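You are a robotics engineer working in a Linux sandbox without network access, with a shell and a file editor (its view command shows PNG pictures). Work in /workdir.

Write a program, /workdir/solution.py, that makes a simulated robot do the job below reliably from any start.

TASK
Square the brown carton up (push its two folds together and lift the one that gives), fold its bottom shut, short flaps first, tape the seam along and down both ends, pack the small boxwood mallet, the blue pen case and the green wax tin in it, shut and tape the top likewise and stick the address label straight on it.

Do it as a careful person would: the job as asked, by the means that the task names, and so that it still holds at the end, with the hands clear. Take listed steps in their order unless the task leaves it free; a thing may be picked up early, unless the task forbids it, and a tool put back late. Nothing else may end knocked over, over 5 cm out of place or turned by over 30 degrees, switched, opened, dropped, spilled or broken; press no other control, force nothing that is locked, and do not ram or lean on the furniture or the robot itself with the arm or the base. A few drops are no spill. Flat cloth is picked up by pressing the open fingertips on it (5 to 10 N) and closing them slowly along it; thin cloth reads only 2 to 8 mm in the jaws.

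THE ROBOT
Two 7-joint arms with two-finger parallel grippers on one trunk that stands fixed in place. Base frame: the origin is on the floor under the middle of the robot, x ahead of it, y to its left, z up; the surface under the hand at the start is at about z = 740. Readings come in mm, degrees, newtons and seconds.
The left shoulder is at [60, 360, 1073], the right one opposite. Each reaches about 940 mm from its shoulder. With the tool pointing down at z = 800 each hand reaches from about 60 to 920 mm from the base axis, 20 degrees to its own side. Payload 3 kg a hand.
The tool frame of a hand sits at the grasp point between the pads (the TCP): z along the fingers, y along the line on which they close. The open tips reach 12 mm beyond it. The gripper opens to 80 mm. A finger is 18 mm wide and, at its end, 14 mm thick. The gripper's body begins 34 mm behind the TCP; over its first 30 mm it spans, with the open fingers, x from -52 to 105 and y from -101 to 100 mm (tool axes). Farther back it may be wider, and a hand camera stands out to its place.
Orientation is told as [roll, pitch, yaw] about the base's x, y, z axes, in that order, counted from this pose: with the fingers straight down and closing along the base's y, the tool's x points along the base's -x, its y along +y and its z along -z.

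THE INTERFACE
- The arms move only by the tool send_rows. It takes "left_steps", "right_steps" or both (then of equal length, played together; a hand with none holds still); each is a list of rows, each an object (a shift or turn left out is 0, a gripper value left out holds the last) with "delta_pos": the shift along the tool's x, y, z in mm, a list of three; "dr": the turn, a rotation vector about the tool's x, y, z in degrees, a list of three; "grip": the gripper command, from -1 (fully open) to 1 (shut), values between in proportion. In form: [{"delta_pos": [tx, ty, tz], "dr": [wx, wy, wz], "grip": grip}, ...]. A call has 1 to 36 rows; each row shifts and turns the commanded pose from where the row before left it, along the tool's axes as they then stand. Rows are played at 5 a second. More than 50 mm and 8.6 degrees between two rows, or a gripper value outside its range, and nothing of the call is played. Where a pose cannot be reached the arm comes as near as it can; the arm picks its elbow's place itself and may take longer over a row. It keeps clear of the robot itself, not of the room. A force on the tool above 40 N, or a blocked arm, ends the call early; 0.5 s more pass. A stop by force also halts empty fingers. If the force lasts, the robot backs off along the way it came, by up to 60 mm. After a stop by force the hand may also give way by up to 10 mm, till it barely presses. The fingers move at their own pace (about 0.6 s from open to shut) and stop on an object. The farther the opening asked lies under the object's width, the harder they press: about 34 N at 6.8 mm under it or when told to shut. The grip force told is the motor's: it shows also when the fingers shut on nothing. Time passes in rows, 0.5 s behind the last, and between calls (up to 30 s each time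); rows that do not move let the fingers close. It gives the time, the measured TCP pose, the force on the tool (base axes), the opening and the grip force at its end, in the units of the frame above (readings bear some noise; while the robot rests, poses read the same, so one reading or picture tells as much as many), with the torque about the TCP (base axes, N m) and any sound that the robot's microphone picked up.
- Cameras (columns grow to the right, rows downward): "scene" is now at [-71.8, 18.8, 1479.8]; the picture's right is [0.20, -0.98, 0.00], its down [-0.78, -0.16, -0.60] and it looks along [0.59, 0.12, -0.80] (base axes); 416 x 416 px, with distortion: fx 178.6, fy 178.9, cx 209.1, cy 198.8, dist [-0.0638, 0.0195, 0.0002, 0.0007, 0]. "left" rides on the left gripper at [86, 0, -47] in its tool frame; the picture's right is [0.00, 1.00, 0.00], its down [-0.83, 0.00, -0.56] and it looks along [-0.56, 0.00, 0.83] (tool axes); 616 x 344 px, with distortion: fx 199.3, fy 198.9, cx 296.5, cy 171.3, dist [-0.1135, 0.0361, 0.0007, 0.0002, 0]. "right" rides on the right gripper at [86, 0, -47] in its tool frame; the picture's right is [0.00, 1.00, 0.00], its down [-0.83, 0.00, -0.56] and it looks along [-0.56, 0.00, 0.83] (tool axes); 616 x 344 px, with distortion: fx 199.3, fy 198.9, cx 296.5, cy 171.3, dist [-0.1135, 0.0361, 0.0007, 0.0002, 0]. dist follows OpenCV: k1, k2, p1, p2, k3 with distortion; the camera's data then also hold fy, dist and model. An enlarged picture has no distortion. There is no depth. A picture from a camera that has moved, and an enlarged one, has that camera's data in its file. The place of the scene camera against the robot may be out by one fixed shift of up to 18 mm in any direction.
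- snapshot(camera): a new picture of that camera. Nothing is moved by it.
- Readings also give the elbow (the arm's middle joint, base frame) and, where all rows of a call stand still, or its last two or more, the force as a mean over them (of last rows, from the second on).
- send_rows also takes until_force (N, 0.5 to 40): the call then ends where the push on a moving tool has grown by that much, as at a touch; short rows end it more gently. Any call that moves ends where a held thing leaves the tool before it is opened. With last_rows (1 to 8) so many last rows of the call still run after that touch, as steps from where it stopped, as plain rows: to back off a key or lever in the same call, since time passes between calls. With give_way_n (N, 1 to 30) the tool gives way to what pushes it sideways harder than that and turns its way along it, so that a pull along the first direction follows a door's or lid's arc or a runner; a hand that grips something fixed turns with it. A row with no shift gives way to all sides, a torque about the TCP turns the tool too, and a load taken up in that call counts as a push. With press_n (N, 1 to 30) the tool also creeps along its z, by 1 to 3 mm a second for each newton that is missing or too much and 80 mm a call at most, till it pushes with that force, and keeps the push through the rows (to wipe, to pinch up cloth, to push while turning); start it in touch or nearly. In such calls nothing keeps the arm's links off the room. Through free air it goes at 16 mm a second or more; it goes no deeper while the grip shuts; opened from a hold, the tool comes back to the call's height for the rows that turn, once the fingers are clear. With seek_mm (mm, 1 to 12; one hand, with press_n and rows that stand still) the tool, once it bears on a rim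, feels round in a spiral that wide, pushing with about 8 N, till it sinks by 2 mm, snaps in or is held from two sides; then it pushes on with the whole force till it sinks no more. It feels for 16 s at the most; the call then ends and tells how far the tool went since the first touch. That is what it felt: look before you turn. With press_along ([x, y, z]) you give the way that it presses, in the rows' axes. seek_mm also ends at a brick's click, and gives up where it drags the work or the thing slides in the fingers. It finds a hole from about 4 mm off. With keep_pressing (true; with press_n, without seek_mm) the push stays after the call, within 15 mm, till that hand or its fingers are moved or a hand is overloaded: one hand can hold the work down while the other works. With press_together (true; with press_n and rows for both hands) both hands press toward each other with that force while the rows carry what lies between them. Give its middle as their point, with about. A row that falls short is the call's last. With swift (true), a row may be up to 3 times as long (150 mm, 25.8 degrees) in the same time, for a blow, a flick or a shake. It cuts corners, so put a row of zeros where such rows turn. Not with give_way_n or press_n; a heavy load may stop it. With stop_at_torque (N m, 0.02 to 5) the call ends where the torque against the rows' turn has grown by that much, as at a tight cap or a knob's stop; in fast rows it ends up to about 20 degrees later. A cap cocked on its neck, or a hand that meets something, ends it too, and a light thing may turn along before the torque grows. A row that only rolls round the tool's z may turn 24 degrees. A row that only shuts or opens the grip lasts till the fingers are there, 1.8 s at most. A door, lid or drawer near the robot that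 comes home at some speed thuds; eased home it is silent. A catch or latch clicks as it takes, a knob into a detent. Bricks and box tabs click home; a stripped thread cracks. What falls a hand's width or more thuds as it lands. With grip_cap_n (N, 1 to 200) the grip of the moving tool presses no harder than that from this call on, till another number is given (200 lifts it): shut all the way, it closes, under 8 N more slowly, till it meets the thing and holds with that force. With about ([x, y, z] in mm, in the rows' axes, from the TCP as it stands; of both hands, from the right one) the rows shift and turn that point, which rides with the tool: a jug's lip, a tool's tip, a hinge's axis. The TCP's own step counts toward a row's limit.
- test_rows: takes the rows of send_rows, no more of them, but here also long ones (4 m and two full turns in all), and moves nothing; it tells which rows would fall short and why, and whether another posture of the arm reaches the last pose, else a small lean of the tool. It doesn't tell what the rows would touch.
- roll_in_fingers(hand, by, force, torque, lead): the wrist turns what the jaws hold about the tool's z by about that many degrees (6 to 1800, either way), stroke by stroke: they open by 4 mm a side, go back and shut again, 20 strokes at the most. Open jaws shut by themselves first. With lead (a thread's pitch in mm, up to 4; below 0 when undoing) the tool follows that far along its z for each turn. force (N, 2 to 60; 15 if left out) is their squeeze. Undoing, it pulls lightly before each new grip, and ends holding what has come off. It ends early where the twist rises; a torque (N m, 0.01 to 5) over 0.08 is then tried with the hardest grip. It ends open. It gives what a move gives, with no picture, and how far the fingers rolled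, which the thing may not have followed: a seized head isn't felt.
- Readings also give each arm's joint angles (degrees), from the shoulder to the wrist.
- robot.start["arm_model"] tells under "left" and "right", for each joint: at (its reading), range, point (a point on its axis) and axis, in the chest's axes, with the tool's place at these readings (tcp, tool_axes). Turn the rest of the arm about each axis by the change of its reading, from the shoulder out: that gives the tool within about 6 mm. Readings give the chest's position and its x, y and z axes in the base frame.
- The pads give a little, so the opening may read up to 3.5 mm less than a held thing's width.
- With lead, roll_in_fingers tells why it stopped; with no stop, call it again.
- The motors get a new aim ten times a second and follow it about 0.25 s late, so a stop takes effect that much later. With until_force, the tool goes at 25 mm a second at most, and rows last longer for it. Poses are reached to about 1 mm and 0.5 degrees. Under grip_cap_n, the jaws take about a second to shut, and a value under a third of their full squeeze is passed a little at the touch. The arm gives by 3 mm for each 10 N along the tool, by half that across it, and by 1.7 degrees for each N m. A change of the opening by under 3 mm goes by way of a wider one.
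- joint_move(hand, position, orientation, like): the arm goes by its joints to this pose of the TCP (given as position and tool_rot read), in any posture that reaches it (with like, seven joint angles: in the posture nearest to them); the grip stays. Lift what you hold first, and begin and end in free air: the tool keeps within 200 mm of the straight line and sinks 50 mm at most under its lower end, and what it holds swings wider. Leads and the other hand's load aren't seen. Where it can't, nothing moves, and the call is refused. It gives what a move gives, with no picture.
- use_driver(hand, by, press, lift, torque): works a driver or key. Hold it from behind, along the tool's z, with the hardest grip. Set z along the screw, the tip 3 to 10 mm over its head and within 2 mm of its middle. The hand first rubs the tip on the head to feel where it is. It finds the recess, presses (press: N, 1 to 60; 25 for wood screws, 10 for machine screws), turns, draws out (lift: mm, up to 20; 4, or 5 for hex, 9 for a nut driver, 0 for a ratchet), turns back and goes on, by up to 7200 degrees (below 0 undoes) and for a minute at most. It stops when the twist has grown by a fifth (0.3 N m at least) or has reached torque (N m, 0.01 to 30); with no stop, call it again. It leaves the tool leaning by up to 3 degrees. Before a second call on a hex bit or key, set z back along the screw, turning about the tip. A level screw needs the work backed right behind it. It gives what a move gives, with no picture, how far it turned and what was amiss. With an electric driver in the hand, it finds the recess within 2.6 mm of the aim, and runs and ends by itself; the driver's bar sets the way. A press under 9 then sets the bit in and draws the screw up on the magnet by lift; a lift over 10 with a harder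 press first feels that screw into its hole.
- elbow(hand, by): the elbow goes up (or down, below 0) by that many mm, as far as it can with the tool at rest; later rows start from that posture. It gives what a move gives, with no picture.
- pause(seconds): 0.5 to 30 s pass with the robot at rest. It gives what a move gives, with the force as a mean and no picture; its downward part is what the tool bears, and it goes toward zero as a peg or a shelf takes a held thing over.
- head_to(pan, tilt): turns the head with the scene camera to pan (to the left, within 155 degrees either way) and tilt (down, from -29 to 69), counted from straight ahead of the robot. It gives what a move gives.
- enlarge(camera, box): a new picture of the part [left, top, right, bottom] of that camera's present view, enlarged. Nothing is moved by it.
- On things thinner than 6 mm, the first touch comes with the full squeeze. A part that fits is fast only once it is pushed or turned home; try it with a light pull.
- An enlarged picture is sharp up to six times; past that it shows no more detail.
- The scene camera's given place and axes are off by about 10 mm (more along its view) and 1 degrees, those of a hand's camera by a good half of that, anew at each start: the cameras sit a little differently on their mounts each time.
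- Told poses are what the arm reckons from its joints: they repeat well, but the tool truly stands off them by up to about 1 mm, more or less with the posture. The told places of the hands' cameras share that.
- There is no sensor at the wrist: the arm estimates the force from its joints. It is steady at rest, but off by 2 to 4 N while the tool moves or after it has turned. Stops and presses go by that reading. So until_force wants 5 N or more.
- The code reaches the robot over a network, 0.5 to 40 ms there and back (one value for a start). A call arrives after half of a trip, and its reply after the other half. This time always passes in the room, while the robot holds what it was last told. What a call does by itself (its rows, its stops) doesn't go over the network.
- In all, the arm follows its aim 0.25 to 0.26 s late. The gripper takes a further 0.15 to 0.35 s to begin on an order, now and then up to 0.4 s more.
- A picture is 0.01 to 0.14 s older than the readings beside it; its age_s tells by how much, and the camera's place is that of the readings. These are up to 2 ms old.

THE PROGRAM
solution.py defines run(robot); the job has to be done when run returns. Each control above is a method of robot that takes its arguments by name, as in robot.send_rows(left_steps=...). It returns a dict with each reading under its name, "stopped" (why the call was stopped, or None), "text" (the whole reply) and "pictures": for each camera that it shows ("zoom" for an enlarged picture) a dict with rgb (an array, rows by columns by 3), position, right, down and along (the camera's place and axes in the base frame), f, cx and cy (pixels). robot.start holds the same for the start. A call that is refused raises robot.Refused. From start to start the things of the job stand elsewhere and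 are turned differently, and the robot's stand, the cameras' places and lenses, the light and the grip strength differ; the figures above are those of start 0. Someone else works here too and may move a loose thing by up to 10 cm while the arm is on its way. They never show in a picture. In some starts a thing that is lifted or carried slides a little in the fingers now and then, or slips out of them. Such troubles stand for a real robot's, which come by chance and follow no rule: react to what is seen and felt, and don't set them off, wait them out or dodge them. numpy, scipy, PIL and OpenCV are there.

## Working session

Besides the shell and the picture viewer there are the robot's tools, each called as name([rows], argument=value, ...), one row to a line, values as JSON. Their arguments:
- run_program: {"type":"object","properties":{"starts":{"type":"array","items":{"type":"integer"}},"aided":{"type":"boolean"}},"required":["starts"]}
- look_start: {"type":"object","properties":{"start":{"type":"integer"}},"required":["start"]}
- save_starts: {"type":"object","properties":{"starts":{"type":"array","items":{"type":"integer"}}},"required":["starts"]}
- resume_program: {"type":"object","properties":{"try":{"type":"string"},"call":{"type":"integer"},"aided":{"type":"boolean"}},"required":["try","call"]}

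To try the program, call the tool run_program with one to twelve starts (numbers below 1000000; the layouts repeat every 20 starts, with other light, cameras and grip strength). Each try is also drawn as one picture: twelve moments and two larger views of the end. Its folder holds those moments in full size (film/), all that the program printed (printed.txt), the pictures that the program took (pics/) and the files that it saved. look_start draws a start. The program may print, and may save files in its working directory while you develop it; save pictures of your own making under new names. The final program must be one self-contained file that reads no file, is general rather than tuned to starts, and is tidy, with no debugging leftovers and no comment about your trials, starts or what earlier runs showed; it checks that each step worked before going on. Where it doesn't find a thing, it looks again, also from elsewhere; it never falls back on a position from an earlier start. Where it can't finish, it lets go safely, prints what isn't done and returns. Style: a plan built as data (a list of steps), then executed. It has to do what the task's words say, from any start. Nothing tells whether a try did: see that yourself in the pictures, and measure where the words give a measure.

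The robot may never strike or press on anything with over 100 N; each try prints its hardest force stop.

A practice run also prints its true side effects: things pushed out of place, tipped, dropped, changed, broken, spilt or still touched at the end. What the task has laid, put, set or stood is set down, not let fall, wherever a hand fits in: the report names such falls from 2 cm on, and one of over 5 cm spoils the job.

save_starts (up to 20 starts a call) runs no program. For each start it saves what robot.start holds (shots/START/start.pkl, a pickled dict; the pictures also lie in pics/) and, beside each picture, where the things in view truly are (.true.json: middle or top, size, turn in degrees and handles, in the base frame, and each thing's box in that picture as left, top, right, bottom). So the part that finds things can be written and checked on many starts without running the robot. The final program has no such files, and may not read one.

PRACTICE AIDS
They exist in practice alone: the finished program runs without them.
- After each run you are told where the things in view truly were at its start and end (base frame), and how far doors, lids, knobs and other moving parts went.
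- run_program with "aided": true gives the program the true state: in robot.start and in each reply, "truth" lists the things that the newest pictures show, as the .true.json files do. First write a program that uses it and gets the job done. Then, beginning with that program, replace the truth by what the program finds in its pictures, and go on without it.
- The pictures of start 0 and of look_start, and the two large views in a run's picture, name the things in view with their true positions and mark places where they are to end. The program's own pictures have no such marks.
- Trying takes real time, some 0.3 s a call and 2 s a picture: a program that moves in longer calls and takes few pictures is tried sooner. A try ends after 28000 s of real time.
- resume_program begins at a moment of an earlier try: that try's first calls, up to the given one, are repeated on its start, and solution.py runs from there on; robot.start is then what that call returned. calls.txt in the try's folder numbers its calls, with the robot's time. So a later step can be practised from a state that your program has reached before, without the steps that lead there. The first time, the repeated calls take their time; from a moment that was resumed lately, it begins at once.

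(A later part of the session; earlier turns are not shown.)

run_program(starts=[60,61,63,64,65,66,68,70,72,75,77,79], aided=true)

```text
start 60: the program ran to its end; ended at 1034 s after 545 calls; force stops 0; side effects: none; picture: runs/093_start60/film.png
truly, at the start (base frame, mm): brown carton middle [410.0, -5.0, 742.0], turned -90.0 degrees; small boxwood mallet middle [299.0, 252.0, 765.0], turned 0.0 degrees; brown carton inside top [365.0, -5.0, 828.0], turned -90.0 degrees; blue pen case middle [463.0, 255.0, 752.0], turned -88.0 degrees; green wax tin middle [385.0, 210.0, 752.0], turned -90.0 degrees; address label middle [570.0, 235.0, 815.0], turned -90.0 degrees; leaflet middle [809.0, -290.0, 873.0], turned -90.0 degrees; label feeder middle [596.0, 235.0, 777.0], turned -90.0 degrees; brown carton back top flap middle [504.0, -175.0, 752.0], turned to 0.0 degrees (shut 90.0, open 0.0); brown carton front top flap middle [504.0, -5.0, 742.0], turned to 0.0 degrees (shut 90.0, open 0.0); brown carton left top flap middle [500.0, 30.0, 749.0], turned to 0.0 degrees (shut 90.0, open 0.0); brown carton back wall middle [410.0, -175.0, 752.0], turned to 178.0 degrees (shut 90.0, open 0.0); brown carton left wall middle [410.0, 30.0, 749.0], turned to 2.0 degrees (shut 90.0, open 0.0); brown carton left bottom flap middle [320.0, 30.0, 749.0], turned to 0.0 degrees (shut 90.0, open 0.0); brown carton front bottom flap middle [316.0, -5.0, 742.0], turned to 0.0 degrees (shut 90.0, open 0.0); blue tape gun middle [419.0, -416.0, 769.0], turned 10.0 degrees
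truly, at the end (base frame, mm): brown carton middle [533.0, 73.0, 792.0], turned -1.0 degrees; small boxwood mallet middle [517.0, 29.0, 778.0], turned -92.0 degrees; brown carton inside top [531.0, -14.0, 748.0], turned -1.0 degrees; blue pen case middle [546.0, -7.0, 755.0], turned 89.0 degrees; green wax tin middle [544.0, -28.0, 779.0], turned -161.0 degrees; address label middle [531.0, 30.0, 845.0], turned -92.0 degrees; blue tape gun middle [407.0, -418.0, 769.0], turned 15.0 degrees; label feeder middle [596.0, 235.0, 777.0], turned -90.0 degrees; brown carton back top flap middle [530.0, -57.0, 843.0], turned to 89.7 degrees (shut 90.0, open 0.0); brown carton back wall middle [529.0, -101.0, 792.0], turned to 90.0 degrees (shut 90.0, open 0.0); brown carton left top flap middle [452.0, -12.0, 839.0], turned to 89.9 degrees (shut 90.0, open 0.0); brown carton front top flap middle [532.0, 30.0, 843.0], turned to 90.2 degrees (shut 90.0, open 0.0)
truly, parts that move: brown carton back top flap turns from 90 (shut) to 0 (open) degrees: 0 at the start, -50.2 to 90.3 on the way, 89.7 at the end; brown carton front top flap turns from 90 (shut) to 0 (open) degrees: 0 at the start, -54.3 to 90.3 on the way, 90.2 at the end; brown carton left top flap turns from 90 (shut) to 0 (open) degrees: 0 at the start, 0 to 107.2 on the way, 89.9 at the end; brown carton back wall turns from 90 (shut) to 0 (open) degrees: 178 at the start, 45 to 178 on the way, 90 at the end; brown carton left wall turns from 90 (shut) to 0 (open) degrees: 2 at the start, 2 to 135 on the way, 90 at the end; brown carton left bottom flap turns from 90 (shut) to 0 (open) degrees: 0 at the start, 0 to 107.3 on the way, 89.7 at the end; brown carton front bottom flap turns from 90 (shut) to 0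 (open) degrees: 0 at the start, -50.1 to 90.3 on the way, 90 at the end; brown carton back bottom flap turns from 90 (shut) to 0 (open) degrees: 0 at the start, -50.2 to 90.3 on the way, 90 at the end

start 61: the program ran to its end; ended at 1241 s after 809 calls; force stops 0; side effects: none; picture: runs/093_start61/film.png
truly, at the start (base frame, mm): brown carton middle [558.0, -3.0, 742.0], turned -95.0 degrees; small boxwood mallet middle [490.0, 254.0, 765.0], turned -1.0 degrees; brown carton inside top [514.0, 1.0, 828.0], turned -95.0 degrees; blue pen case middle [696.0, 211.0, 752.0], turned -95.0 degrees; green wax tin middle [611.0, 173.0, 752.0], turned -71.0 degrees; address label middle [826.0, 132.0, 815.0], turned -80.0 degrees; brown carton back top flap middle [637.0, -181.0, 752.0], turned to 0.0 degrees (shut 90.0, open 0.0); brown carton back wall middle [543.0, -173.0, 752.0], turned to 178.0 degrees (shut 90.0, open 0.0); brown carton back bottom flap middle [450.0, -164.0, 752.0], turned to 0.0 degrees (shut 90.0, open 0.0); blue tape gun middle [710.0, -427.0, 769.0], turned 10.0 degrees; brown carton left bottom flap middle [472.0, 40.0, 749.0], turned to 0.0 degrees (shut 90.0, open 0.0); brown carton front top flap middle [652.0, -12.0, 742.0], turned to 0.0 degrees (shut 90.0, open 0.0); brown carton left wall middle [561.0, 32.0, 749.0], turned to 2.0 degrees (shut 90.0, open 0.0); brown carton left top flap middle [651.0, 24.0, 749.0], turned to 0.0 degrees (shut 90.0, open 0.0); brown carton front bottom flap middle [465.0, 5.0, 742.0], turned to 0.0 degrees (shut 90.0, open 0.0); leaflet middle [996.0, -268.0, 873.0], turned -87.0 degrees
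truly, at the end (base frame, mm): brown carton middle [580.0, 7.0, 876.0], turned 179.0 degrees; small boxwood mallet middle [490.0, 254.0, 765.0], turned -1.0 degrees; brown carton inside top [579.0, -80.0, 921.0], turned 179.0 degrees; blue pen case middle [696.0, 211.0, 752.0], turned -95.0 degrees; green wax tin middle [611.0, 173.0, 752.0], turned -71.0 degrees; address label middle [826.0, 132.0, 815.0], turned -80.0 degrees; brown carton right bottom flap middle [500.0, -79.0, 925.0], turned to 87.3 degrees (shut 90.0, open 0.0); brown carton back bottom flap middle [578.0, -134.0, 955.0], turned to 49.7 degrees (shut 90.0, open 0.0); brown carton front bottom flap middle [579.0, -26.0, 955.0], turned to 50.1 degrees (shut 90.0, open 0.0); brown carton right wall middle [457.0, -79.0, 876.0], turned to 89.9 degrees (shut 90.0, open 0.0); brown carton back wall middle [578.0, -167.0, 876.0], turned to 90.1 degrees (shut 90.0, open 0.0); brown carton left bottom flap middle [657.0, -81.0, 925.0], turned to 87.3 degrees (shut 90.0, open 0.0); brown carton right top flap middle [457.0, -79.0, 787.0], turned to -0.0 degrees (shut 90.0, open 0.0); brown carton left wall middle [700.0, -82.0, 876.0], turned to 89.9 degrees (shut 90.0, open 0.0); brown carton back top flap middle [578.0, -166.0, 783.0], turned to 1.1 degrees (shut 90.0, open 0.0); brown carton front top flap middle [580.0, 6.0, 783.0], turned to 1.5 degrees (shut 90.0, open 0.0)
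truly, parts that move: brown carton back top flap turns from 90 (shut) to 0 (open) degrees: 0 at the start, -0.3 to 2 on the way, 1.1 at the end; brown carton back wall turns from 90 (shut) to 0 (open) degrees: 178 at the start, 45.1 to 178 on the way, 90.1 at the end; brown carton back bottom flap turns from 90 (shut) to 0 (open) degrees: 0 at the start, -50.5 to 90.1 on the way, 49.7 at the end; brown carton left bottom flap turns from 90 (shut) to 0 (open) degrees: 0 at the start, 0 to 107.3 on the way, 87.3 at the end; brown carton front top flap turns from 90 (shut) to 0 (open) degrees: 0 at the start, 0 to 1.6 on the way, 1.5 at the end; brown carton left wall turns from 90 (shut) to 0 (open) degrees: 2 at the start, 2 to 134.9 on the way, 89.9 at the end; brown carton left top flap turns from 90 (shut) to 0 (open) degrees: 0 at the start, 0 to 0 on the way, -0 at the end; brown carton front bottom flap turns from 90 (shut) to 0 (open) degrees: 0 at the start, -49.5 to 90.3 on the way, 50.1 at the end
Trouble in 'tape the bottom': the left hand fell 46 mm short
Trouble in 'tape the bottom': the gun cannot be brought back
Trouble in 'tape the bottom': the gun cannot be brought back
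Trouble in 'tape the bottom': the gun cannot be brought back
Trouble in 'tape the bottom': the gun cannot be brought back
Trouble in 'tape the bottom': the right hand fell 417 mm short
Not done: tape the bottom; turn the carton upright; spread the long top flaps; pack the pen case; pack the tin; pack the mallet; fold the short top flaps; fold the long top flaps; tape the top; stick the label on

start 63: the program ran to its end; ended at 1092 s after 521 calls; force stops 0; side effects: none; picture: runs/093_start63/film.png
truly, at the start (base frame, mm): brown carton middle [399.0, 3.0, 742.0], turned -65.0 degrees; small boxwood mallet middle [374.0, 316.0, 765.0], turned 25.0 degrees; brown carton inside top [359.0, -16.0, 828.0], turned -65.0 degrees; blue pen case middle [525.0, 264.0, 752.0], turned 113.0 degrees; green wax tin middle [652.0, 94.0, 752.0], turned -110.0 degrees; address label middle [645.0, 288.0, 815.0], turned -107.0 degrees; label feeder middle [670.0, 280.0, 777.0], turned -107.0 degrees; leaflet middle [865.0, -251.0, 873.0], turned -88.0 degrees; brown carton back top flap middle [555.0, -112.0, 752.0], turned to 0.0 degrees (shut 90.0, open 0.0); brown carton back wall middle [470.0, -151.0, 752.0], turned to 178.0 degrees (shut 90.0, open 0.0); brown carton left top flap middle [466.0, 72.0, 749.0], turned to 0.0 degrees (shut 90.0, open 0.0); brown carton front top flap middle [484.0, 42.0, 742.0], turned to 0.0 degrees (shut 90.0, open 0.0)
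truly, at the end (base frame, mm): brown carton middle [549.0, 50.0, 792.0], turned 0.0 degrees; small boxwood mallet middle [535.0, 12.0, 778.0], turned -96.0 degrees; brown carton inside top [549.0, -37.0, 748.0], turned 0.0 degrees; blue pen case middle [563.0, -31.0, 755.0], turned 89.0 degrees; green wax tin middle [563.0, -54.0, 779.0], turned -119.0 degrees; address label middle [548.0, 6.0, 845.0], turned -91.0 degrees; blue tape gun middle [553.0, -400.0, 769.0], turned 22.0 degrees; brown carton back top flap middle [549.0, -81.0, 843.0], turned to 89.9 degrees (shut 90.0, open 0.0); brown carton back wall middle [549.0, -124.0, 792.0], turned to 90.1 degrees (shut 90.0, open 0.0); brown carton left top flap middle [470.0, -37.0, 839.0], turned to 89.9 degrees (shut 90.0, open 0.0); label feeder middle [669.0, 280.0, 777.0], turned -107.0 degrees
truly, parts that move: brown carton back top flap turns from 90 (shut) to 0 (open) degrees: 0 at the start, -50.5 to 90.3 on the way, 89.9 at the end; brown carton back wall turns from 90 (shut) to 0 (open) degrees: 178 at the start, 45 to 178 on the way, 90.1 at the end; brown carton left top flap turns from 90 (shut) to 0 (open) degrees: 0 at the start, 0 to 108.1 on the way, 89.9 at the end; brown carton front top flap turns from 90 (shut) to 0 (open) degrees: 0 at the start, -55.4 to 90.3 on the way, 90.2 at the end; brown carton back bottom flap turns from 90 (shut) to 0 (open) degrees: 0 at the start, -50.2 to 90.3 on the way, 90 at the end; brown carton front bottom flap turns from 90 (shut) to 0 (open) degrees: 0 at the start, -49.6 to 90.3 on the way, 90 at the end; brown carton left bottom flap turns from 90 (shut) to 0 (open) degrees: 0 at the start, 0 to 106 on the way, 89.7 at the end; brown carton left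 wall turns from 90 (shut) to 0 (open) degrees: 2 at the start, 2 to 135 on the way, 89.9 at the end

start 64: the program ran to its end; ended at 1003 s after 519 calls; force stops 0; side effects: none; picture: runs/093_start64/film.png
truly, at the start (base frame, mm): small boxwood mallet middle [491.0, 283.0, 765.0], turned -1.0 degrees; brown carton inside top [580.0, -44.0, 828.0], turned -84.0 degrees; blue pen case middle [682.0, 275.0, 752.0], turned -80.0 degrees; green wax tin middle [583.0, 259.0, 752.0], turned 130.0 degrees; address label middle [775.0, 293.0, 815.0], turned -102.0 degrees; brown carton back wall middle [642.0, -209.0, 752.0], turned to 178.0 degrees (shut 90.0, open 0.0); brown carton back top flap middle [735.0, -199.0, 752.0], turned to 0.0 degrees (shut 90.0, open 0.0); brown carton back bottom flap middle [549.0, -219.0, 752.0], turned to 0.0 degrees (shut 90.0, open 0.0); brown carton front top flap middle [717.0, -30.0, 742.0], turned to 0.0 degrees (shut 90.0, open 0.0); brown carton left wall middle [620.0, -5.0, 749.0], turned to 2.0 degrees (shut 90.0, open 0.0); brown carton left top flap middle [710.0, 5.0, 749.0], turned to 0.0 degrees (shut 90.0, open 0.0); brown carton front bottom flap middle [531.0, -50.0, 742.0], turned to 0.0 degrees (shut 90.0, open 0.0); brown carton left bottom flap middle [531.0, -14.0, 749.0], turned to 0.0 degrees (shut 90.0, open 0.0); blue tape gun middle [696.0, -427.0, 769.0], turned 12.0 degrees; leaflet middle [1010.0, -200.0, 873.0], turned -87.0 degrees; label feeder middle [801.0, 287.0, 777.0], turned -102.0 degrees
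truly, at the end (base frame, mm): brown carton middle [568.0, 84.0, 792.0], turned -2.0 degrees; small boxwood mallet middle [554.0, 41.0, 778.0], turned -93.0 degrees; brown carton inside top [566.0, -3.0, 748.0], turned -2.0 degrees; blue pen case middle [581.0, 5.0, 755.0], turned -92.0 degrees; green wax tin middle [580.0, -16.0, 779.0], turned -75.0 degrees; address label middle [566.0, 41.0, 845.0], turned -92.0 degrees; brown carton back top flap middle [564.0, -46.0, 843.0], turned to 89.9 degrees (shut 90.0, open 0.0); brown carton front top flap middle [567.0, 41.0, 843.0], turned to 90.2 degrees (shut 90.0, open 0.0); brown carton back wall middle [563.0, -90.0, 792.0], turned to 90.1 degrees (shut 90.0, open 0.0)
truly, parts that move: brown carton back wall turns from 90 (shut) to 0 (open) degrees: 178 at the start, 45 to 178 on the way, 90.1 at the end; brown carton back top flap turns from 90 (shut) to 0 (open) degrees: 0 at the start, -50 to 90.3 on the way, 89.9 at the end; brown carton back bottom flap turns from 90 (shut) to 0 (open) degrees: 0 at the start, -50 to 90.3 on the way, 90 at the end; brown carton front top flap turns from 90 (shut) to 0 (open) degrees: 0 at the start, -54.7 to 90.3 on the way, 90.2 at the end; brown carton left wall turns from 90 (shut) to 0 (open) degrees: 2 at the start, 2 to 135 on the way, 89.9 at the end; brown carton left top flap turns from 90 (shut) to 0 (open) degrees: 0 at the start, 0 to 107.4 on the way, 89.9 at the end; brown carton front bottom flap turns from 90 (shut) to 0 (open) degrees: 0 at the start, -49.8 to 90.3 on the way, 90 at the end; brown carton left bottom flap turns from 90 (shut) to 0 (open) degrees: 0 at the start, 0 to 108.7 on the way, 89.7 at the end
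Trouble in 'pack the tin': stopped (left hand): the held thing left the tool; the commanded pose is now the measured one

start 65: the program ran to its end; ended at 966 s after 496 calls; force stops 0; side effects: none; picture: runs/093_start65/film.png
truly, at the start (base frame, mm): brown carton middle [561.0, -48.0, 742.0], turned -106.0 degrees; small boxwood mallet middle [375.0, 287.0, 765.0], turned 3.0 degrees; brown carton inside top [519.0, -35.0, 828.0], turned -106.0 degrees; blue pen case middle [613.0, 202.0, 752.0], turned 44.0 degrees; green wax tin middle [481.0, 262.0, 752.0], turned 55.0 degrees; address label middle [742.0, 199.0, 815.0], turned -77.0 degrees; brown carton front top flap middle [651.0, -74.0, 742.0], turned to 0.0 degrees (shut 90.0, open 0.0); brown carton back wall middle [513.0, -211.0, 752.0], turned to 178.0 degrees (shut 90.0, open 0.0); brown carton left wall middle [571.0, -14.0, 749.0], turned to 2.0 degrees (shut 90.0, open 0.0); brown carton left top flap middle [658.0, -39.0, 749.0], turned to 0.0 degrees (shut 90.0, open 0.0); brown carton back top flap middle [603.0, -237.0, 752.0], turned to 0.0 degrees (shut 90.0, open 0.0); brown carton front bottom flap middle [471.0, -21.0, 742.0], turned to 0.0 degrees (shut 90.0, open 0.0); brown carton left bottom flap middle [485.0, 11.0, 749.0], turned to 0.0 degrees (shut 90.0, open 0.0); brown carton back bottom flap middle [423.0, -184.0, 752.0], turned to 0.0 degrees (shut 90.0, open 0.0); leaflet middle [856.0, -318.0, 873.0], turned -93.0 degrees; blue tape gun middle [544.0, -445.0, 769.0], turned 21.0 degrees
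truly, at the end (base frame, mm): brown carton middle [553.0, 62.0, 792.0], turned 6.0 degrees; small boxwood mallet middle [547.0, 17.0, 779.0], turned -85.0 degrees; brown carton inside top [562.0, -24.0, 748.0], turned 6.0 degrees; blue pen case middle [577.0, -17.0, 755.0], turned 96.0 degrees; green wax tin middle [578.0, -32.0, 779.0], turned -10.0 degrees; address label middle [557.0, 20.0, 845.0], turned -85.0 degrees; blue tape gun middle [542.0, -444.0, 769.0], turned 31.0 degrees; brown carton back top flap middle [567.0, -68.0, 843.0], turned to 89.9 degrees (shut 90.0, open 0.0); brown carton left top flap middle [484.0, -33.0, 839.0], turned to 89.9 degrees (shut 90.0, open 0.0); brown carton back wall middle [572.0, -111.0, 792.0], turned to 90.1 degrees (shut 90.0, open 0.0)
truly, parts that move: brown carton front top flap turns from 90 (shut) to 0 (open) degrees: 0 at the start, -54 to 90.3 on the way, 90.2 at the end; brown carton back wall turns from 90 (shut) to 0 (open) degrees: 178 at the start, 45 to 178 on the way, 90.1 at the end; brown carton left wall turns from 90 (shut) to 0 (open) degrees: 2 at the start, 2 to 135 on the way, 89.9 at the end; brown carton left top flap turns from 90 (shut) to 0 (open) degrees: 0 at the start, 0 to 107.1 on the way, 89.9 at the end; brown carton back top flap turns from 90 (shut) to 0 (open) degrees: 0 at the start, -50 to 90.3 on the way, 89.9 at the end; brown carton front bottom flap turns from 90 (shut) to 0 (open) degrees: 0 at the start, -49.1 to 90.3 on the way, 90 at the end; brown carton left bottom flap turns from 90 (shut) to 0 (open) degrees: 0 at the start, 0 to 106.5 on the way, 89.7 at the end; brown carton back bottom flap turns from 90 (shut) to 0 (open) degrees: 0 at the start, -49.8 to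 90.3 on the way, 90 at the end

start 66: the program ran to its end; ended at 1077 s after 570 calls; force stops 0; side effects: none; picture: runs/093_start66/film.png
truly, at the start (base frame, mm): brown carton middle [533.0, -32.0, 742.0], turned -25.0 degrees; small boxwood mallet middle [385.0, 245.0, 765.0], turned 5.0 degrees; brown carton inside top [514.0, -72.0, 828.0], turned -25.0 degrees; blue pen case middle [628.0, 241.0, 752.0], turned -80.0 degrees; green wax tin middle [520.0, 198.0, 752.0], turned -81.0 degrees; address label middle [738.0, 172.0, 815.0], turned -108.0 degrees; brown carton left bottom flap middle [463.0, -98.0, 749.0], turned to 0.0 degrees (shut 90.0, open 0.0); brown carton front bottom flap middle [493.0, -117.0, 742.0], turned to 0.0 degrees (shut 90.0, open 0.0); brown carton back bottom flap middle [647.0, -189.0, 752.0], turned to 0.0 degrees (shut 90.0, open 0.0); brown carton left wall middle [501.0, -17.0, 749.0], turned to 2.0 degrees (shut 90.0, open 0.0); brown carton back wall middle [687.0, -104.0, 752.0], turned to 178.0 degrees (shut 90.0, open 0.0); blue tape gun middle [611.0, -396.0, 769.0], turned 7.0 degrees; brown carton left top flap middle [540.0, 65.0, 749.0], turned to 0.0 degrees (shut 90.0, open 0.0); brown carton front top flap middle [573.0, 53.0, 742.0], turned to 0.0 degrees (shut 90.0, open 0.0); brown carton back top flap middle [727.0, -19.0, 752.0], turned to 0.0 degrees (shut 90.0, open 0.0); label feeder middle [763.0, 164.0, 777.0], turned -108.0 degrees
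truly, at the end (base frame, mm): brown carton middle [536.0, 81.0, 792.0], turned 6.0 degrees; small boxwood mallet middle [528.0, 36.0, 778.0], turned -84.0 degrees; brown carton inside top [545.0, -5.0, 748.0], turned 6.0 degrees; blue pen case middle [559.0, 2.0, 755.0], turned 95.0 degrees; green wax tin middle [561.0, -17.0, 779.0], turned -86.0 degrees; address label middle [541.0, 39.0, 845.0], turned -84.0 degrees; blue tape gun middle [597.0, -396.0, 769.0], turned 13.0 degrees; brown carton back top flap middle [550.0, -49.0, 843.0], turned to 89.7 degrees (shut 90.0, open 0.0); brown carton front top flap middle [541.0, 38.0, 843.0], turned to 90.2 degrees (shut 90.0, open 0.0); brown carton back wall middle [555.0, -92.0, 792.0], turned to 90.1 degrees (shut 90.0, open 0.0); brown carton left top flap middle [467.0, -14.0, 839.0], turned to 89.9 degrees (shut 90.0, open 0.0)
truly, parts that move: brown carton left bottom flap turns from 90 (shut) to 0 (open) degrees: 0 at the start, 0 to 108.3 on the way, 89.7 at the end; brown carton front bottom flap turns from 90 (shut) to 0 (open) degrees: 0 at the start, -49.3 to 90.3 on the way, 90 at the end; brown carton back bottom flap turns from 90 (shut) to 0 (open) degrees: 0 at the start, -49.6 to 90.3 on the way, 90 at the end; brown carton left wall turns from 90 (shut) to 0 (open) degrees: 2 at the start, 2 to 135 on the way, 89.9 at the end; brown carton back wall turns from 90 (shut) to 0 (open) degrees: 178 at the start, 45 to 178 on the way, 90.1 at the end; brown carton left top flap turns from 90 (shut) to 0 (open) degrees: 0 at the start, 0 to 108.1 on the way, 89.9 at the end; brown carton front top flap turns from 90 (shut) to 0 (open) degrees: 0 at the start, -53.2 to 90.3 on the way, 90.2 at the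 end; brown carton back top flap turns from 90 (shut) to 0 (open) degrees: 0 at the start, -50.4 to 90.3 on the way, 89.7 at the end

start 68: the program ran to its end; ended at 1077 s after 565 calls; force stops 0; side effects: none; picture: runs/093_start68/film.png
truly, at the start (base frame, mm): small boxwood mallet middle [289.0, 274.0, 765.0], turned -11.0 degrees; brown carton inside top [406.0, 73.0, 828.0], turned -114.0 degrees; blue pen case middle [469.0, 288.0, 752.0], turned -85.0 degrees; green wax tin middle [395.0, 316.0, 752.0], turned 95.0 degrees; address label middle [612.0, 317.0, 815.0], turned -120.0 degrees; brown carton left top flap middle [543.0, 51.0, 749.0], turned to 0.0 degrees (shut 90.0, open 0.0); brown carton front top flap middle [533.0, 17.0, 742.0], turned to 0.0 degrees (shut 90.0, open 0.0); brown carton left wall middle [461.0, 87.0, 749.0], turned to 2.0 degrees (shut 90.0, open 0.0); brown carton back top flap middle [464.0, -138.0, 752.0], turned to 0.0 degrees (shut 90.0, open 0.0); leaflet middle [725.0, -233.0, 873.0], turned -96.0 degrees; brown carton left bottom flap middle [379.0, 124.0, 749.0], turned to 0.0 degrees (shut 90.0, open 0.0); brown carton back wall middle [378.0, -100.0, 752.0], turned to 178.0 degrees (shut 90.0, open 0.0); brown carton front bottom flap middle [361.0, 93.0, 742.0], turned to 0.0 degrees (shut 90.0, open 0.0); label feeder middle [635.0, 304.0, 777.0], turned -120.0 degrees; brown carton back bottom flap middle [292.0, -62.0, 752.0], turned to 0.0 degrees (shut 90.0, open 0.0); blue tape gun middle [423.0, -347.0, 769.0], turned 25.0 degrees
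truly, at the end (base frame, mm): brown carton middle [478.0, 141.0, 792.0], turned -1.0 degrees; small boxwood mallet middle [464.0, 98.0, 779.0], turned -92.0 degrees; brown carton inside top [477.0, 54.0, 748.0], turned -1.0 degrees; blue pen case middle [490.0, 59.0, 755.0], turned 89.0 degrees; green wax tin middle [491.0, 42.0, 779.0], turned -36.0 degrees; address label middle [474.0, 95.0, 845.0], turned -91.0 degrees; blue tape gun middle [415.0, -353.0, 769.0], turned 28.0 degrees; brown carton front top flap middle [477.0, 97.0, 843.0], turned to 90.2 degrees (shut 90.0, open 0.0); brown carton left top flap middle [398.0, 55.0, 839.0], turned to 89.9 degrees (shut 90.0, open 0.0); label feeder middle [635.0, 304.0, 777.0], turned -120.0 degrees; brown carton right top flap middle [555.0, 53.0, 839.0], turned to 89.9 degrees (shut 90.0, open 0.0); leaflet middle [725.0, -233.0, 873.0], turned -96.0 degrees; brown carton back top flap middle [476.0, 10.0, 843.0], turned to 89.7 degrees (shut 90.0, open 0.0); brown carton left wall middle [355.0, 55.0, 792.0], turned to 89.9 degrees (shut 90.0, open 0.0)
truly, parts that move: brown carton left top flap turns from 90 (shut) to 0 (open) degrees: 0 at the start, 0 to 107 on the way, 89.9 at the end; brown carton front top flap turns from 90 (shut) to 0 (open) degrees: 0 at the start, -55.5 to 90.3 on the way, 90.2 at the end; brown carton left wall turns from 90 (shut) to 0 (open) degrees: 2 at the start, 2 to 135 on the way, 89.9 at the end; brown carton back top flap turns from 90 (shut) to 0 (open) degrees: 0 at the start, -50.5 to 90.3 on the way, 89.7 at the end; brown carton left bottom flap turns from 90 (shut) to 0 (open) degrees: 0 at the start, 0 to 107.9 on the way, 89.7 at the end; brown carton back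 wall turns from 90 (shut) to 0 (open) degrees: 178 at the start, 45 to 178 on the way, 90.1 at the end; brown carton front bottom flap turns from 90 (shut) to 0 (open) degrees: 0 at the start, -49.2 to 90.3 on the way, 90 at the end; brown carton back bottom flap turns from 90 (shut) to 0 (open) degrees: 0 at the start, -49.6 to 90.3 on the way, 90 at the end

start 70: the program ran to its end; ended at 980 s after 509 calls; force stops 0; side effects: none; picture: runs/093_start70/film.png
truly, at the start (base frame, mm): small boxwood mallet middle [481.0, 266.0, 765.0], turned 6.0 degrees; brown carton inside top [564.0, 3.0, 828.0], turned -108.0 degrees; blue pen case middle [679.0, 174.0, 752.0], turned -178.0 degrees; green wax tin middle [630.0, 290.0, 752.0], turned 8.0 degrees; address label middle [832.0, 202.0, 815.0], turned -117.0 degrees; brown carton back wall middle [554.0, -172.0, 752.0], turned to 178.0 degrees (shut 90.0, open 0.0); brown carton back bottom flap middle [465.0, -143.0, 752.0], turned to 0.0 degrees (shut 90.0, open 0.0); brown carton back top flap middle [643.0, -202.0, 752.0], turned to 0.0 degrees (shut 90.0, open 0.0); brown carton front bottom flap middle [518.0, 18.0, 742.0], turned to 0.0 degrees (shut 90.0, open 0.0); brown carton left wall middle [618.0, 23.0, 749.0], turned to 2.0 degrees (shut 90.0, open 0.0); brown carton left bottom flap middle [532.0, 51.0, 749.0], turned to 0.0 degrees (shut 90.0, open 0.0); brown carton front top flap middle [696.0, -40.0, 742.0], turned to 0.0 degrees (shut 90.0, open 0.0); brown carton left top flap middle [703.0, -6.0, 749.0], turned to 0.0 degrees (shut 90.0, open 0.0); blue tape gun middle [660.0, -398.0, 769.0], turned 22.0 degrees
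truly, at the end (base frame, mm): brown carton middle [574.0, 81.0, 792.0], turned -1.0 degrees; small boxwood mallet middle [560.0, 38.0, 778.0], turned -92.0 degrees; brown carton inside top [573.0, -6.0, 748.0], turned -1.0 degrees; blue pen case middle [589.0, 4.0, 755.0], turned 89.0 degrees; green wax tin middle [588.0, -18.0, 779.0], turned -63.0 degrees; address label middle [570.0, 35.0, 845.0], turned -91.0 degrees; brown carton back top flap middle [573.0, -49.0, 843.0], turned to 89.9 degrees (shut 90.0, open 0.0); blue tape gun middle [662.0, -397.0, 769.0], turned 25.0 degrees; brown carton back wall middle [572.0, -92.0, 792.0], turned to 90.1 degrees (shut 90.0, open 0.0); brown carton front top flap middle [573.0, 38.0, 843.0], turned to 90.2 degrees (shut 90.0, open 0.0)
truly, parts that move: brown carton back wall turns from 90 (shut) to 0 (open) degrees: 178 at the start, 45 to 178 on the way, 90.1 at the end; brown carton back bottom flap turns from 90 (shut) to 0 (open) degrees: 0 at the start, -49.7 to 90.3 on the way, 90 at the end; brown carton back top flap turns from 90 (shut) to 0 (open) degrees: 0 at the start, -50.1 to 90.3 on the way, 89.9 at the end; brown carton front bottom flap turns from 90 (shut) to 0 (open) degrees: 0 at the start, -49.4 to 90.3 on the way, 90 at the end; brown carton left wall turns from 90 (shut) to 0 (open) degrees: 2 at the start, 2 to 135 on the way, 89.9 at the end; brown carton left bottom flap turns from 90 (shut) to 0 (open) degrees: 0 at the start, 0 to 108.1 on the way, 89.7 at the end; brown carton front top flap turns from 90 (shut) to 0 (open) degrees: 0 at the start, -55.5 to 90.3 on the way, 90.2 at the end; brown carton left top flap turns from 90 (shut) to 0 (open) degrees: 0 at the start, 0 to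 108.1 on the way, 89.9 at the end

start 72: the program ran to its end; ended at 1001 s after 505 calls; force stops 0; side effects: none; picture: runs/093_start72/film.png
truly, at the start (base frame, mm): small boxwood mallet middle [377.0, 236.0, 765.0], turned -4.0 degrees; brown carton inside top [569.0, 72.0, 828.0], turned -119.0 degrees; blue pen case middle [574.0, 365.0, 752.0], turned -95.0 degrees; green wax tin middle [484.0, 268.0, 752.0], turned -110.0 degrees; address label middle [683.0, 290.0, 815.0], turned -112.0 degrees; brown carton back top flap middle [610.0, -143.0, 752.0], turned to 0.0 degrees (shut 90.0, open 0.0); brown carton back wall middle [527.0, -98.0, 752.0], turned to 178.0 degrees (shut 90.0, open 0.0); brown carton front top flap middle [691.0, 6.0, 742.0], turned to 0.0 degrees (shut 90.0, open 0.0); brown carton left top flap middle [704.0, 39.0, 749.0], turned to 0.0 degrees (shut 90.0, open 0.0); brown carton left wall middle [625.0, 82.0, 749.0], turned to 2.0 degrees (shut 90.0, open 0.0); leaflet middle [826.0, -385.0, 873.0], turned -101.0 degrees; brown carton back bottom flap middle [445.0, -53.0, 752.0], turned to 0.0 degrees (shut 90.0, open 0.0); label feeder middle [707.0, 280.0, 777.0], turned -112.0 degrees; blue tape gun middle [509.0, -364.0, 769.0], turned 5.0 degrees; brown carton front bottom flap middle [526.0, 96.0, 742.0], turned to 0.0 degrees (shut 90.0, open 0.0); brown carton left bottom flap middle [546.0, 125.0, 749.0], turned to 0.0 degrees (shut 90.0, open 0.0)
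truly, at the end (base frame, mm): brown carton middle [552.0, 93.0, 792.0], turned -1.0 degrees; small boxwood mallet middle [541.0, 49.0, 779.0], turned -92.0 degrees; brown carton inside top [551.0, 6.0, 748.0], turned -1.0 degrees; blue pen case middle [567.0, 14.0, 755.0], turned -91.0 degrees; green wax tin middle [567.0, -6.0, 779.0], turned -141.0 degrees; address label middle [552.0, 48.0, 845.0], turned -91.0 degrees; blue tape gun middle [511.0, -364.0, 769.0], turned 8.0 degrees; brown carton front top flap middle [552.0, 50.0, 843.0], turned to 90.2 degrees (shut 90.0, open 0.0); brown carton back top flap middle [551.0, -38.0, 843.0], turned to 90.0 degrees (shut 90.0, open 0.0); brown carton back wall middle [551.0, -81.0, 792.0], turned to 90.1 degrees (shut 90.0, open 0.0); brown carton left top flap middle [473.0, 7.0, 839.0], turned to 89.9 degrees (shut 90.0, open 0.0)
truly, parts that move: brown carton back top flap turns from 90 (shut) to 0 (open) degrees: 0 at the start, -49.9 to 90.3 on the way, 90 at the end; brown carton back wall turns from 90 (shut) to 0 (open) degrees: 178 at the start, 45 to 178 on the way, 90.1 at the end; brown carton front top flap turns from 90 (shut) to 0 (open) degrees: 0 at the start, -54.9 to 90.3 on the way, 90.2 at the end; brown carton left top flap turns from 90 (shut) to 0 (open) degrees: 0 at the start, 0 to 107.6 on the way, 89.9 at the end; brown carton left wall turns from 90 (shut) to 0 (open) degrees: 2 at the start, 2 to 135 on the way, 89.9 at the end; brown carton back bottom flap turns from 90 (shut) to 0 (open) degrees: 0 at the start, -49.4 to 90.3 on the way, 90 at the end; brown carton front bottom flap turns from 90 (shut) to 0 (open) degrees: 0 at the start, -49.6 to 90.3 on the way, 90 at the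 end; brown carton left bottom flap turns from 90 (shut) to 0 (open) degrees: 0 at the start, 0 to 109.3 on the way, 89.7 at the end

start 75: the program ran to its end; ended at 984 s after 504 calls; force stops 0; side effects: none; picture: runs/093_start75/film.png
truly, at the start (base frame, mm): brown carton middle [455.0, 51.0, 742.0], turned -98.0 degrees; small boxwood mallet middle [315.0, 295.0, 765.0], turned -3.0 degrees; brown carton inside top [411.0, 58.0, 828.0], turned -98.0 degrees; blue pen case middle [496.0, 272.0, 752.0], turned -108.0 degrees; green wax tin middle [397.0, 250.0, 752.0], turned -85.0 degrees; address label middle [590.0, 332.0, 815.0], turned -86.0 degrees; brown carton front top flap middle [548.0, 38.0, 742.0], turned to 0.0 degrees (shut 90.0, open 0.0); brown carton left top flap middle [549.0, 73.0, 749.0], turned to 0.0 degrees (shut 90.0, open 0.0); brown carton back top flap middle [523.0, -130.0, 752.0], turned to 0.0 degrees (shut 90.0, open 0.0); leaflet middle [736.0, -277.0, 873.0], turned -90.0 degrees; brown carton left wall middle [460.0, 86.0, 749.0], turned to 2.0 degrees (shut 90.0, open 0.0); label feeder middle [616.0, 334.0, 777.0], turned -86.0 degrees; brown carton back wall middle [430.0, -117.0, 752.0], turned to 178.0 degrees (shut 90.0, open 0.0); brown carton left bottom flap middle [371.0, 99.0, 749.0], turned to 0.0 degrees (shut 90.0, open 0.0); brown carton front bottom flap middle [362.0, 65.0, 742.0], turned to 0.0 degrees (shut 90.0, open 0.0); brown carton back bottom flap middle [337.0, -103.0, 752.0], turned to 0.0 degrees (shut 90.0, open 0.0)
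truly, at the end (base frame, mm): brown carton middle [503.0, 140.0, 792.0], turned -2.0 degrees; small boxwood mallet middle [488.0, 96.0, 778.0], turned -94.0 degrees; brown carton inside top [500.0, 53.0, 748.0], turned -2.0 degrees; blue pen case middle [515.0, 59.0, 755.0], turned -92.0 degrees; green wax tin middle [513.0, 40.0, 779.0], turned -176.0 degrees; address label middle [501.0, 96.0, 845.0], turned -91.0 degrees; blue tape gun middle [434.0, -393.0, 769.0], turned -7.0 degrees; brown carton front top flap middle [502.0, 97.0, 843.0], turned to 90.2 degrees (shut 90.0, open 0.0); label feeder middle [616.0, 334.0, 777.0], turned -86.0 degrees; brown carton left top flap middle [422.0, 55.0, 839.0], turned to 89.9 degrees (shut 90.0, open 0.0); leaflet middle [736.0, -277.0, 873.0], turned -90.0 degrees; brown carton right top flap middle [579.0, 51.0, 839.0], turned to 89.9 degrees (shut 90.0, open 0.0); brown carton left wall middle [379.0, 57.0, 792.0], turned to 89.9 degrees (shut 90.0, open 0.0); brown carton back top flap middle [500.0, 10.0, 843.0], turned to 89.9 degrees (shut 90.0, open 0.0)
truly, parts that move: brown carton front top flap turns from 90 (shut) to 0 (open) degrees: 0 at the start, -54.9 to 90.3 on the way, 90.2 at the end; brown carton left top flap turns from 90 (shut) to 0 (open) degrees: 0 at the start, 0 to 105.6 on the way, 89.9 at the end; brown carton back top flap turns from 90 (shut) to 0 (open) degrees: 0 at the start, -50.3 to 90.3 on the way, 89.9 at the end; brown carton left wall turns from 90 (shut) to 0 (open) degrees: 2 at the start, 2 to 135 on the way, 89.9 at the end; brown carton back wall turns from 90 (shut) to 0 (open) degrees: 178 at the start, 45 to 178 on the way, 90.1 at the end; brown carton left bottom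 flap turns from 90 (shut) to 0 (open) degrees: 0 at the start, 0 to 107 on the way, 89.7 at the end; brown carton front bottom flap turns from 90 (shut) to 0 (open) degrees: 0 at the start, -49.4 to 90.3 on the way, 90 at the end; brown carton back bottom flap turns from 90 (shut) to 0 (open) degrees: 0 at the start, -50.2 to 90.3 on the way, 90 at the end

start 77: the program ran to its end; ended at 1100 s after 592 calls; force stops 0; side effects: none; picture: runs/093_start77/film.png
truly, at the start (base frame, mm): brown carton middle [373.0, -42.0, 742.0], turned -76.0 degrees; small boxwood mallet middle [275.0, 289.0, 765.0], turned -2.0 degrees; brown carton inside top [330.0, -53.0, 828.0], turned -76.0 degrees; blue pen case middle [525.0, 211.0, 752.0], turned -97.0 degrees; green wax tin middle [372.0, 253.0, 752.0], turned 128.0 degrees; address label middle [624.0, 163.0, 815.0], turned -113.0 degrees; brown carton left wall middle [365.0, -8.0, 749.0], turned to 2.0 degrees (shut 90.0, open 0.0); brown carton left top flap middle [452.0, 13.0, 749.0], turned to 0.0 degrees (shut 90.0, open 0.0); brown carton front top flap middle [464.0, -20.0, 742.0], turned to 0.0 degrees (shut 90.0, open 0.0); brown carton left bottom flap middle [277.0, -29.0, 749.0], turned to 0.0 degrees (shut 90.0, open 0.0); brown carton front bottom flap middle [282.0, -65.0, 742.0], turned to 0.0 degrees (shut 90.0, open 0.0); brown carton back wall middle [414.0, -207.0, 752.0], turned to 178.0 degrees (shut 90.0, open 0.0); brown carton back top flap middle [505.0, -185.0, 752.0], turned to 0.0 degrees (shut 90.0, open 0.0); brown carton back bottom flap middle [323.0, -230.0, 752.0], turned to 0.0 degrees (shut 90.0, open 0.0); label feeder middle [648.0, 153.0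, 777.0], turned -113.0 degrees; blue tape gun middle [477.0, -395.0, 769.0], turned 19.0 degrees
truly, at the end (base frame, mm): brown carton middle [509.0, 77.0, 792.0], turned 6.0 degrees; small boxwood mallet middle [499.0, 33.0, 778.0], turned -90.0 degrees; brown carton inside top [518.0, -10.0, 748.0], turned 6.0 degrees; blue pen case middle [532.0, -2.0, 755.0], turned -84.0 degrees; green wax tin middle [533.0, -25.0, 779.0], turned 44.0 degrees; address label middle [513.0, 34.0, 845.0], turned -84.0 degrees; blue tape gun middle [468.0, -398.0, 769.0], turned 20.0 degrees; brown carton back top flap middle [523.0, -53.0, 843.0], turned to 89.7 degrees (shut 90.0, open 0.0); brown carton back wall middle [527.0, -96.0, 792.0], turned to 90.1 degrees (shut 90.0, open 0.0); brown carton front top flap middle [513.0, 34.0, 843.0], turned to 90.2 degrees (shut 90.0, open 0.0); brown carton left top flap middle [440.0, -18.0, 839.0], turned to 89.9 degrees (shut 90.0, open 0.0)
truly, parts that move: brown carton left wall turns from 90 (shut) to 0 (open) degrees: 2 at the start, 2 to 135 on the way, 89.9 at the end; brown carton left top flap turns from 90 (shut) to 0 (open) degrees: 0 at the start, 0 to 107.3 on the way, 89.9 at the end; brown carton front top flap turns from 90 (shut) to 0 (open) degrees: 0 at the start, -56.2 to 90.3 on the way, 90.2 at the end; brown carton left bottom flap turns from 90 (shut) to 0 (open) degrees: 0 at the start, 0 to 104.8 on the way, 89.7 at the end; brown carton front bottom flap turns from 90 (shut) to 0 (open) degrees: 0 at the start, -50.2 to 90.3 on the way, 90 at the end; brown carton back wall turns from 90 (shut) to 0 (open) degrees: 178 at the start, 45 to 178 on the way, 90.1 at the end; brown carton back top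 flap turns from 90 (shut) to 0 (open) degrees: 0 at the start, -50.1 to 90.3 on the way, 89.7 at the end; brown carton back bottom flap turns from 90 (shut) to 0 (open) degrees: 0 at the start, -49.8 to 90.3 on the way, 90 at the end
Trouble in 'pack the pen case': stopped in row 1 (left hand): the held thing left the tool; the commanded pose is now the measured one
Trouble in 'pack the pen case': stopped in row 7 (left hand): the held thing left the tool; the commanded pose is now the measured one

start 79: the program ran to its end; ended at 1059 s after 574 calls; force stops 0; side effects: order gun is still touched; picture: runs/093_start79/film.png
truly, at the start (base frame, mm): brown carton middle [520.0, 6.0, 742.0], turned -72.0 degrees; small boxwood mallet middle [388.0, 268.0, 765.0], turned 6.0 degrees; brown carton inside top [478.0, -8.0, 828.0], turned -72.0 degrees; blue pen case middle [602.0, 282.0, 752.0], turned -88.0 degrees; green wax tin middle [509.0, 263.0, 752.0], turned 42.0 degrees; address label middle [696.0, 108.0, 815.0], turned -89.0 degrees; brown carton back wall middle [574.0, -155.0, 752.0], turned to 178.0 degrees (shut 90.0, open 0.0); brown carton back bottom flap middle [484.0, -184.0, 752.0], turned to 0.0 degrees (shut 90.0, open 0.0); brown carton back top flap middle [663.0, -126.0, 752.0], turned to 0.0 degrees (shut 90.0, open 0.0); brown carton left wall middle [509.0, 40.0, 749.0], turned to 2.0 degrees (shut 90.0, open 0.0); brown carton front bottom flap middle [431.0, -23.0, 742.0], turned to 0.0 degrees (shut 90.0, open 0.0); brown carton left bottom flap middle [424.0, 11.0, 749.0], turned to 0.0 degrees (shut 90.0, open 0.0); brown carton front top flap middle [609.0, 36.0, 742.0], turned to 0.0 degrees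 (shut 90.0, open 0.0); brown carton left top flap middle [595.0, 68.0, 749.0], turned to 0.0 degrees (shut 90.0, open 0.0); label feeder middle [722.0, 108.0, 777.0], turned -89.0 degrees; leaflet middle [857.0, -205.0, 873.0], turned -93.0 degrees
truly, at the end (base frame, mm): brown carton middle [555.0, 13.0, 792.0], turned 7.0 degrees; small boxwood mallet middle [548.0, -28.0, 778.0], turned -83.0 degrees; brown carton inside top [566.0, -73.0, 748.0], turned 7.0 degrees; blue pen case middle [581.0, -63.0, 755.0], turned -83.0 degrees; green wax tin middle [583.0, -85.0, 779.0], turned 99.0 degrees; address label middle [696.0, 108.0, 815.0], turned -89.0 degrees; blue tape gun middle [664.0, -244.0, 811.0], turned -63.0 degrees; brown carton back wall middle [578.0, -159.0, 792.0], turned to 90.1 degrees (shut 90.0, open 0.0); brown carton back top flap middle [572.0, -116.0, 843.0], turned to 90.0 degrees (shut 90.0, open 0.0); brown carton right top flap middle [644.0, -63.0, 839.0], turned to 89.9 degrees (shut 90.0, open 0.0); brown carton right wall middle [687.0, -57.0, 792.0], turned to 89.9 degrees (shut 90.0, open 0.0); brown carton back bottom flap middle [572.0, -116.0, 742.0], turned to 90.0 degrees (shut 90.0, open 0.0); brown carton right bottom flap middle [644.0, -63.0, 745.0], turned to 89.7 degrees (shut 90.0, open 0.0); leaflet middle [915.0, -214.0, 873.0], turned -85.0 degrees; brown carton front top flap middle [561.0, -30.0, 843.0], turned to 90.2 degrees (shut 90.0, open 0.0); brown carton left top flap middle [488.0, -83.0, 839.0], turned to 89.9 degrees (shut 90.0, open 0.0)
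truly, parts that move: brown carton back wall turns from 90 (shut) to 0 (open) degrees: 178 at the start, 45 to 178 on the way, 90.1 at the end; brown carton back bottom flap turns from 90 (shut) to 0 (open) degrees: 0 at the start, -49.7 to 90.3 on the way, 90 at the end; brown carton back top flap turns from 90 (shut) to 0 (open) degrees: 0 at the start, -50.3 to 90.3 on the way, 90 at the end; brown carton left wall turns from 90 (shut) to 0 (open) degrees: 2 at the start, 2 to 135 on the way, 89.9 at the end; brown carton front bottom flap turns from 90 (shut) to 0 (open) degrees: 0 at the start, -49.5 to 90.3 on the way, 90 at the end; brown carton left bottom flap turns from 90 (shut) to 0 (open) degrees: 0 at the start, 0 to 107 on the way, 89.7 at the end; brown carton front top flap turns from 90 (shut) to 0 (open) degrees: 0 at the start, -55.8 to 90.3 on the way, 90.2 at the end; brown carton left top flap turns from 90 (shut) to 0 (open) degrees: 0 at the start, 0 to 106.9 on the way, 89.9 at the end
Trouble in 'tape the bottom': stopped in row 16 (right hand): the held thing left the tool; the commanded pose is now the measured one
Trouble in 'tape the top': stopped in row 25 (right hand): the held thing left the tool; the commanded pose is now the measured one
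Trouble in 'tape the top': stopped in row 2 (right hand): the force on the tool changed by as much as was asked; the commanded pose now lies on the row's line, as far along as the tool got
Trouble in 'tape the top': stopped in row 2 (right hand): the force on the tool changed by as much as was asked; the commanded pose now lies on the row's line, as far along as the tool got
Trouble in 'tape the top': stopped in row 2 (right hand): the force on the tool changed by as much as was asked; the commanded pose now lies on the row's line, as far along as the tool got
Trouble in 'tape the top': stopped in row 2 (right hand): the force on the tool changed by as much as was asked; the commanded pose now lies on the row's line, as far along as the tool got
Trouble in 'stick the label on': stopped in row 2 (right hand): the force on the tool changed by as much as was asked; the commanded pose now lies on the row's line, as far along as the tool got
Trouble in 'stick the label on': stopped in row 2 (right hand): the force on the tool changed by as much as was asked; the commanded pose now lies on the row's line, as far along as the tool got
```

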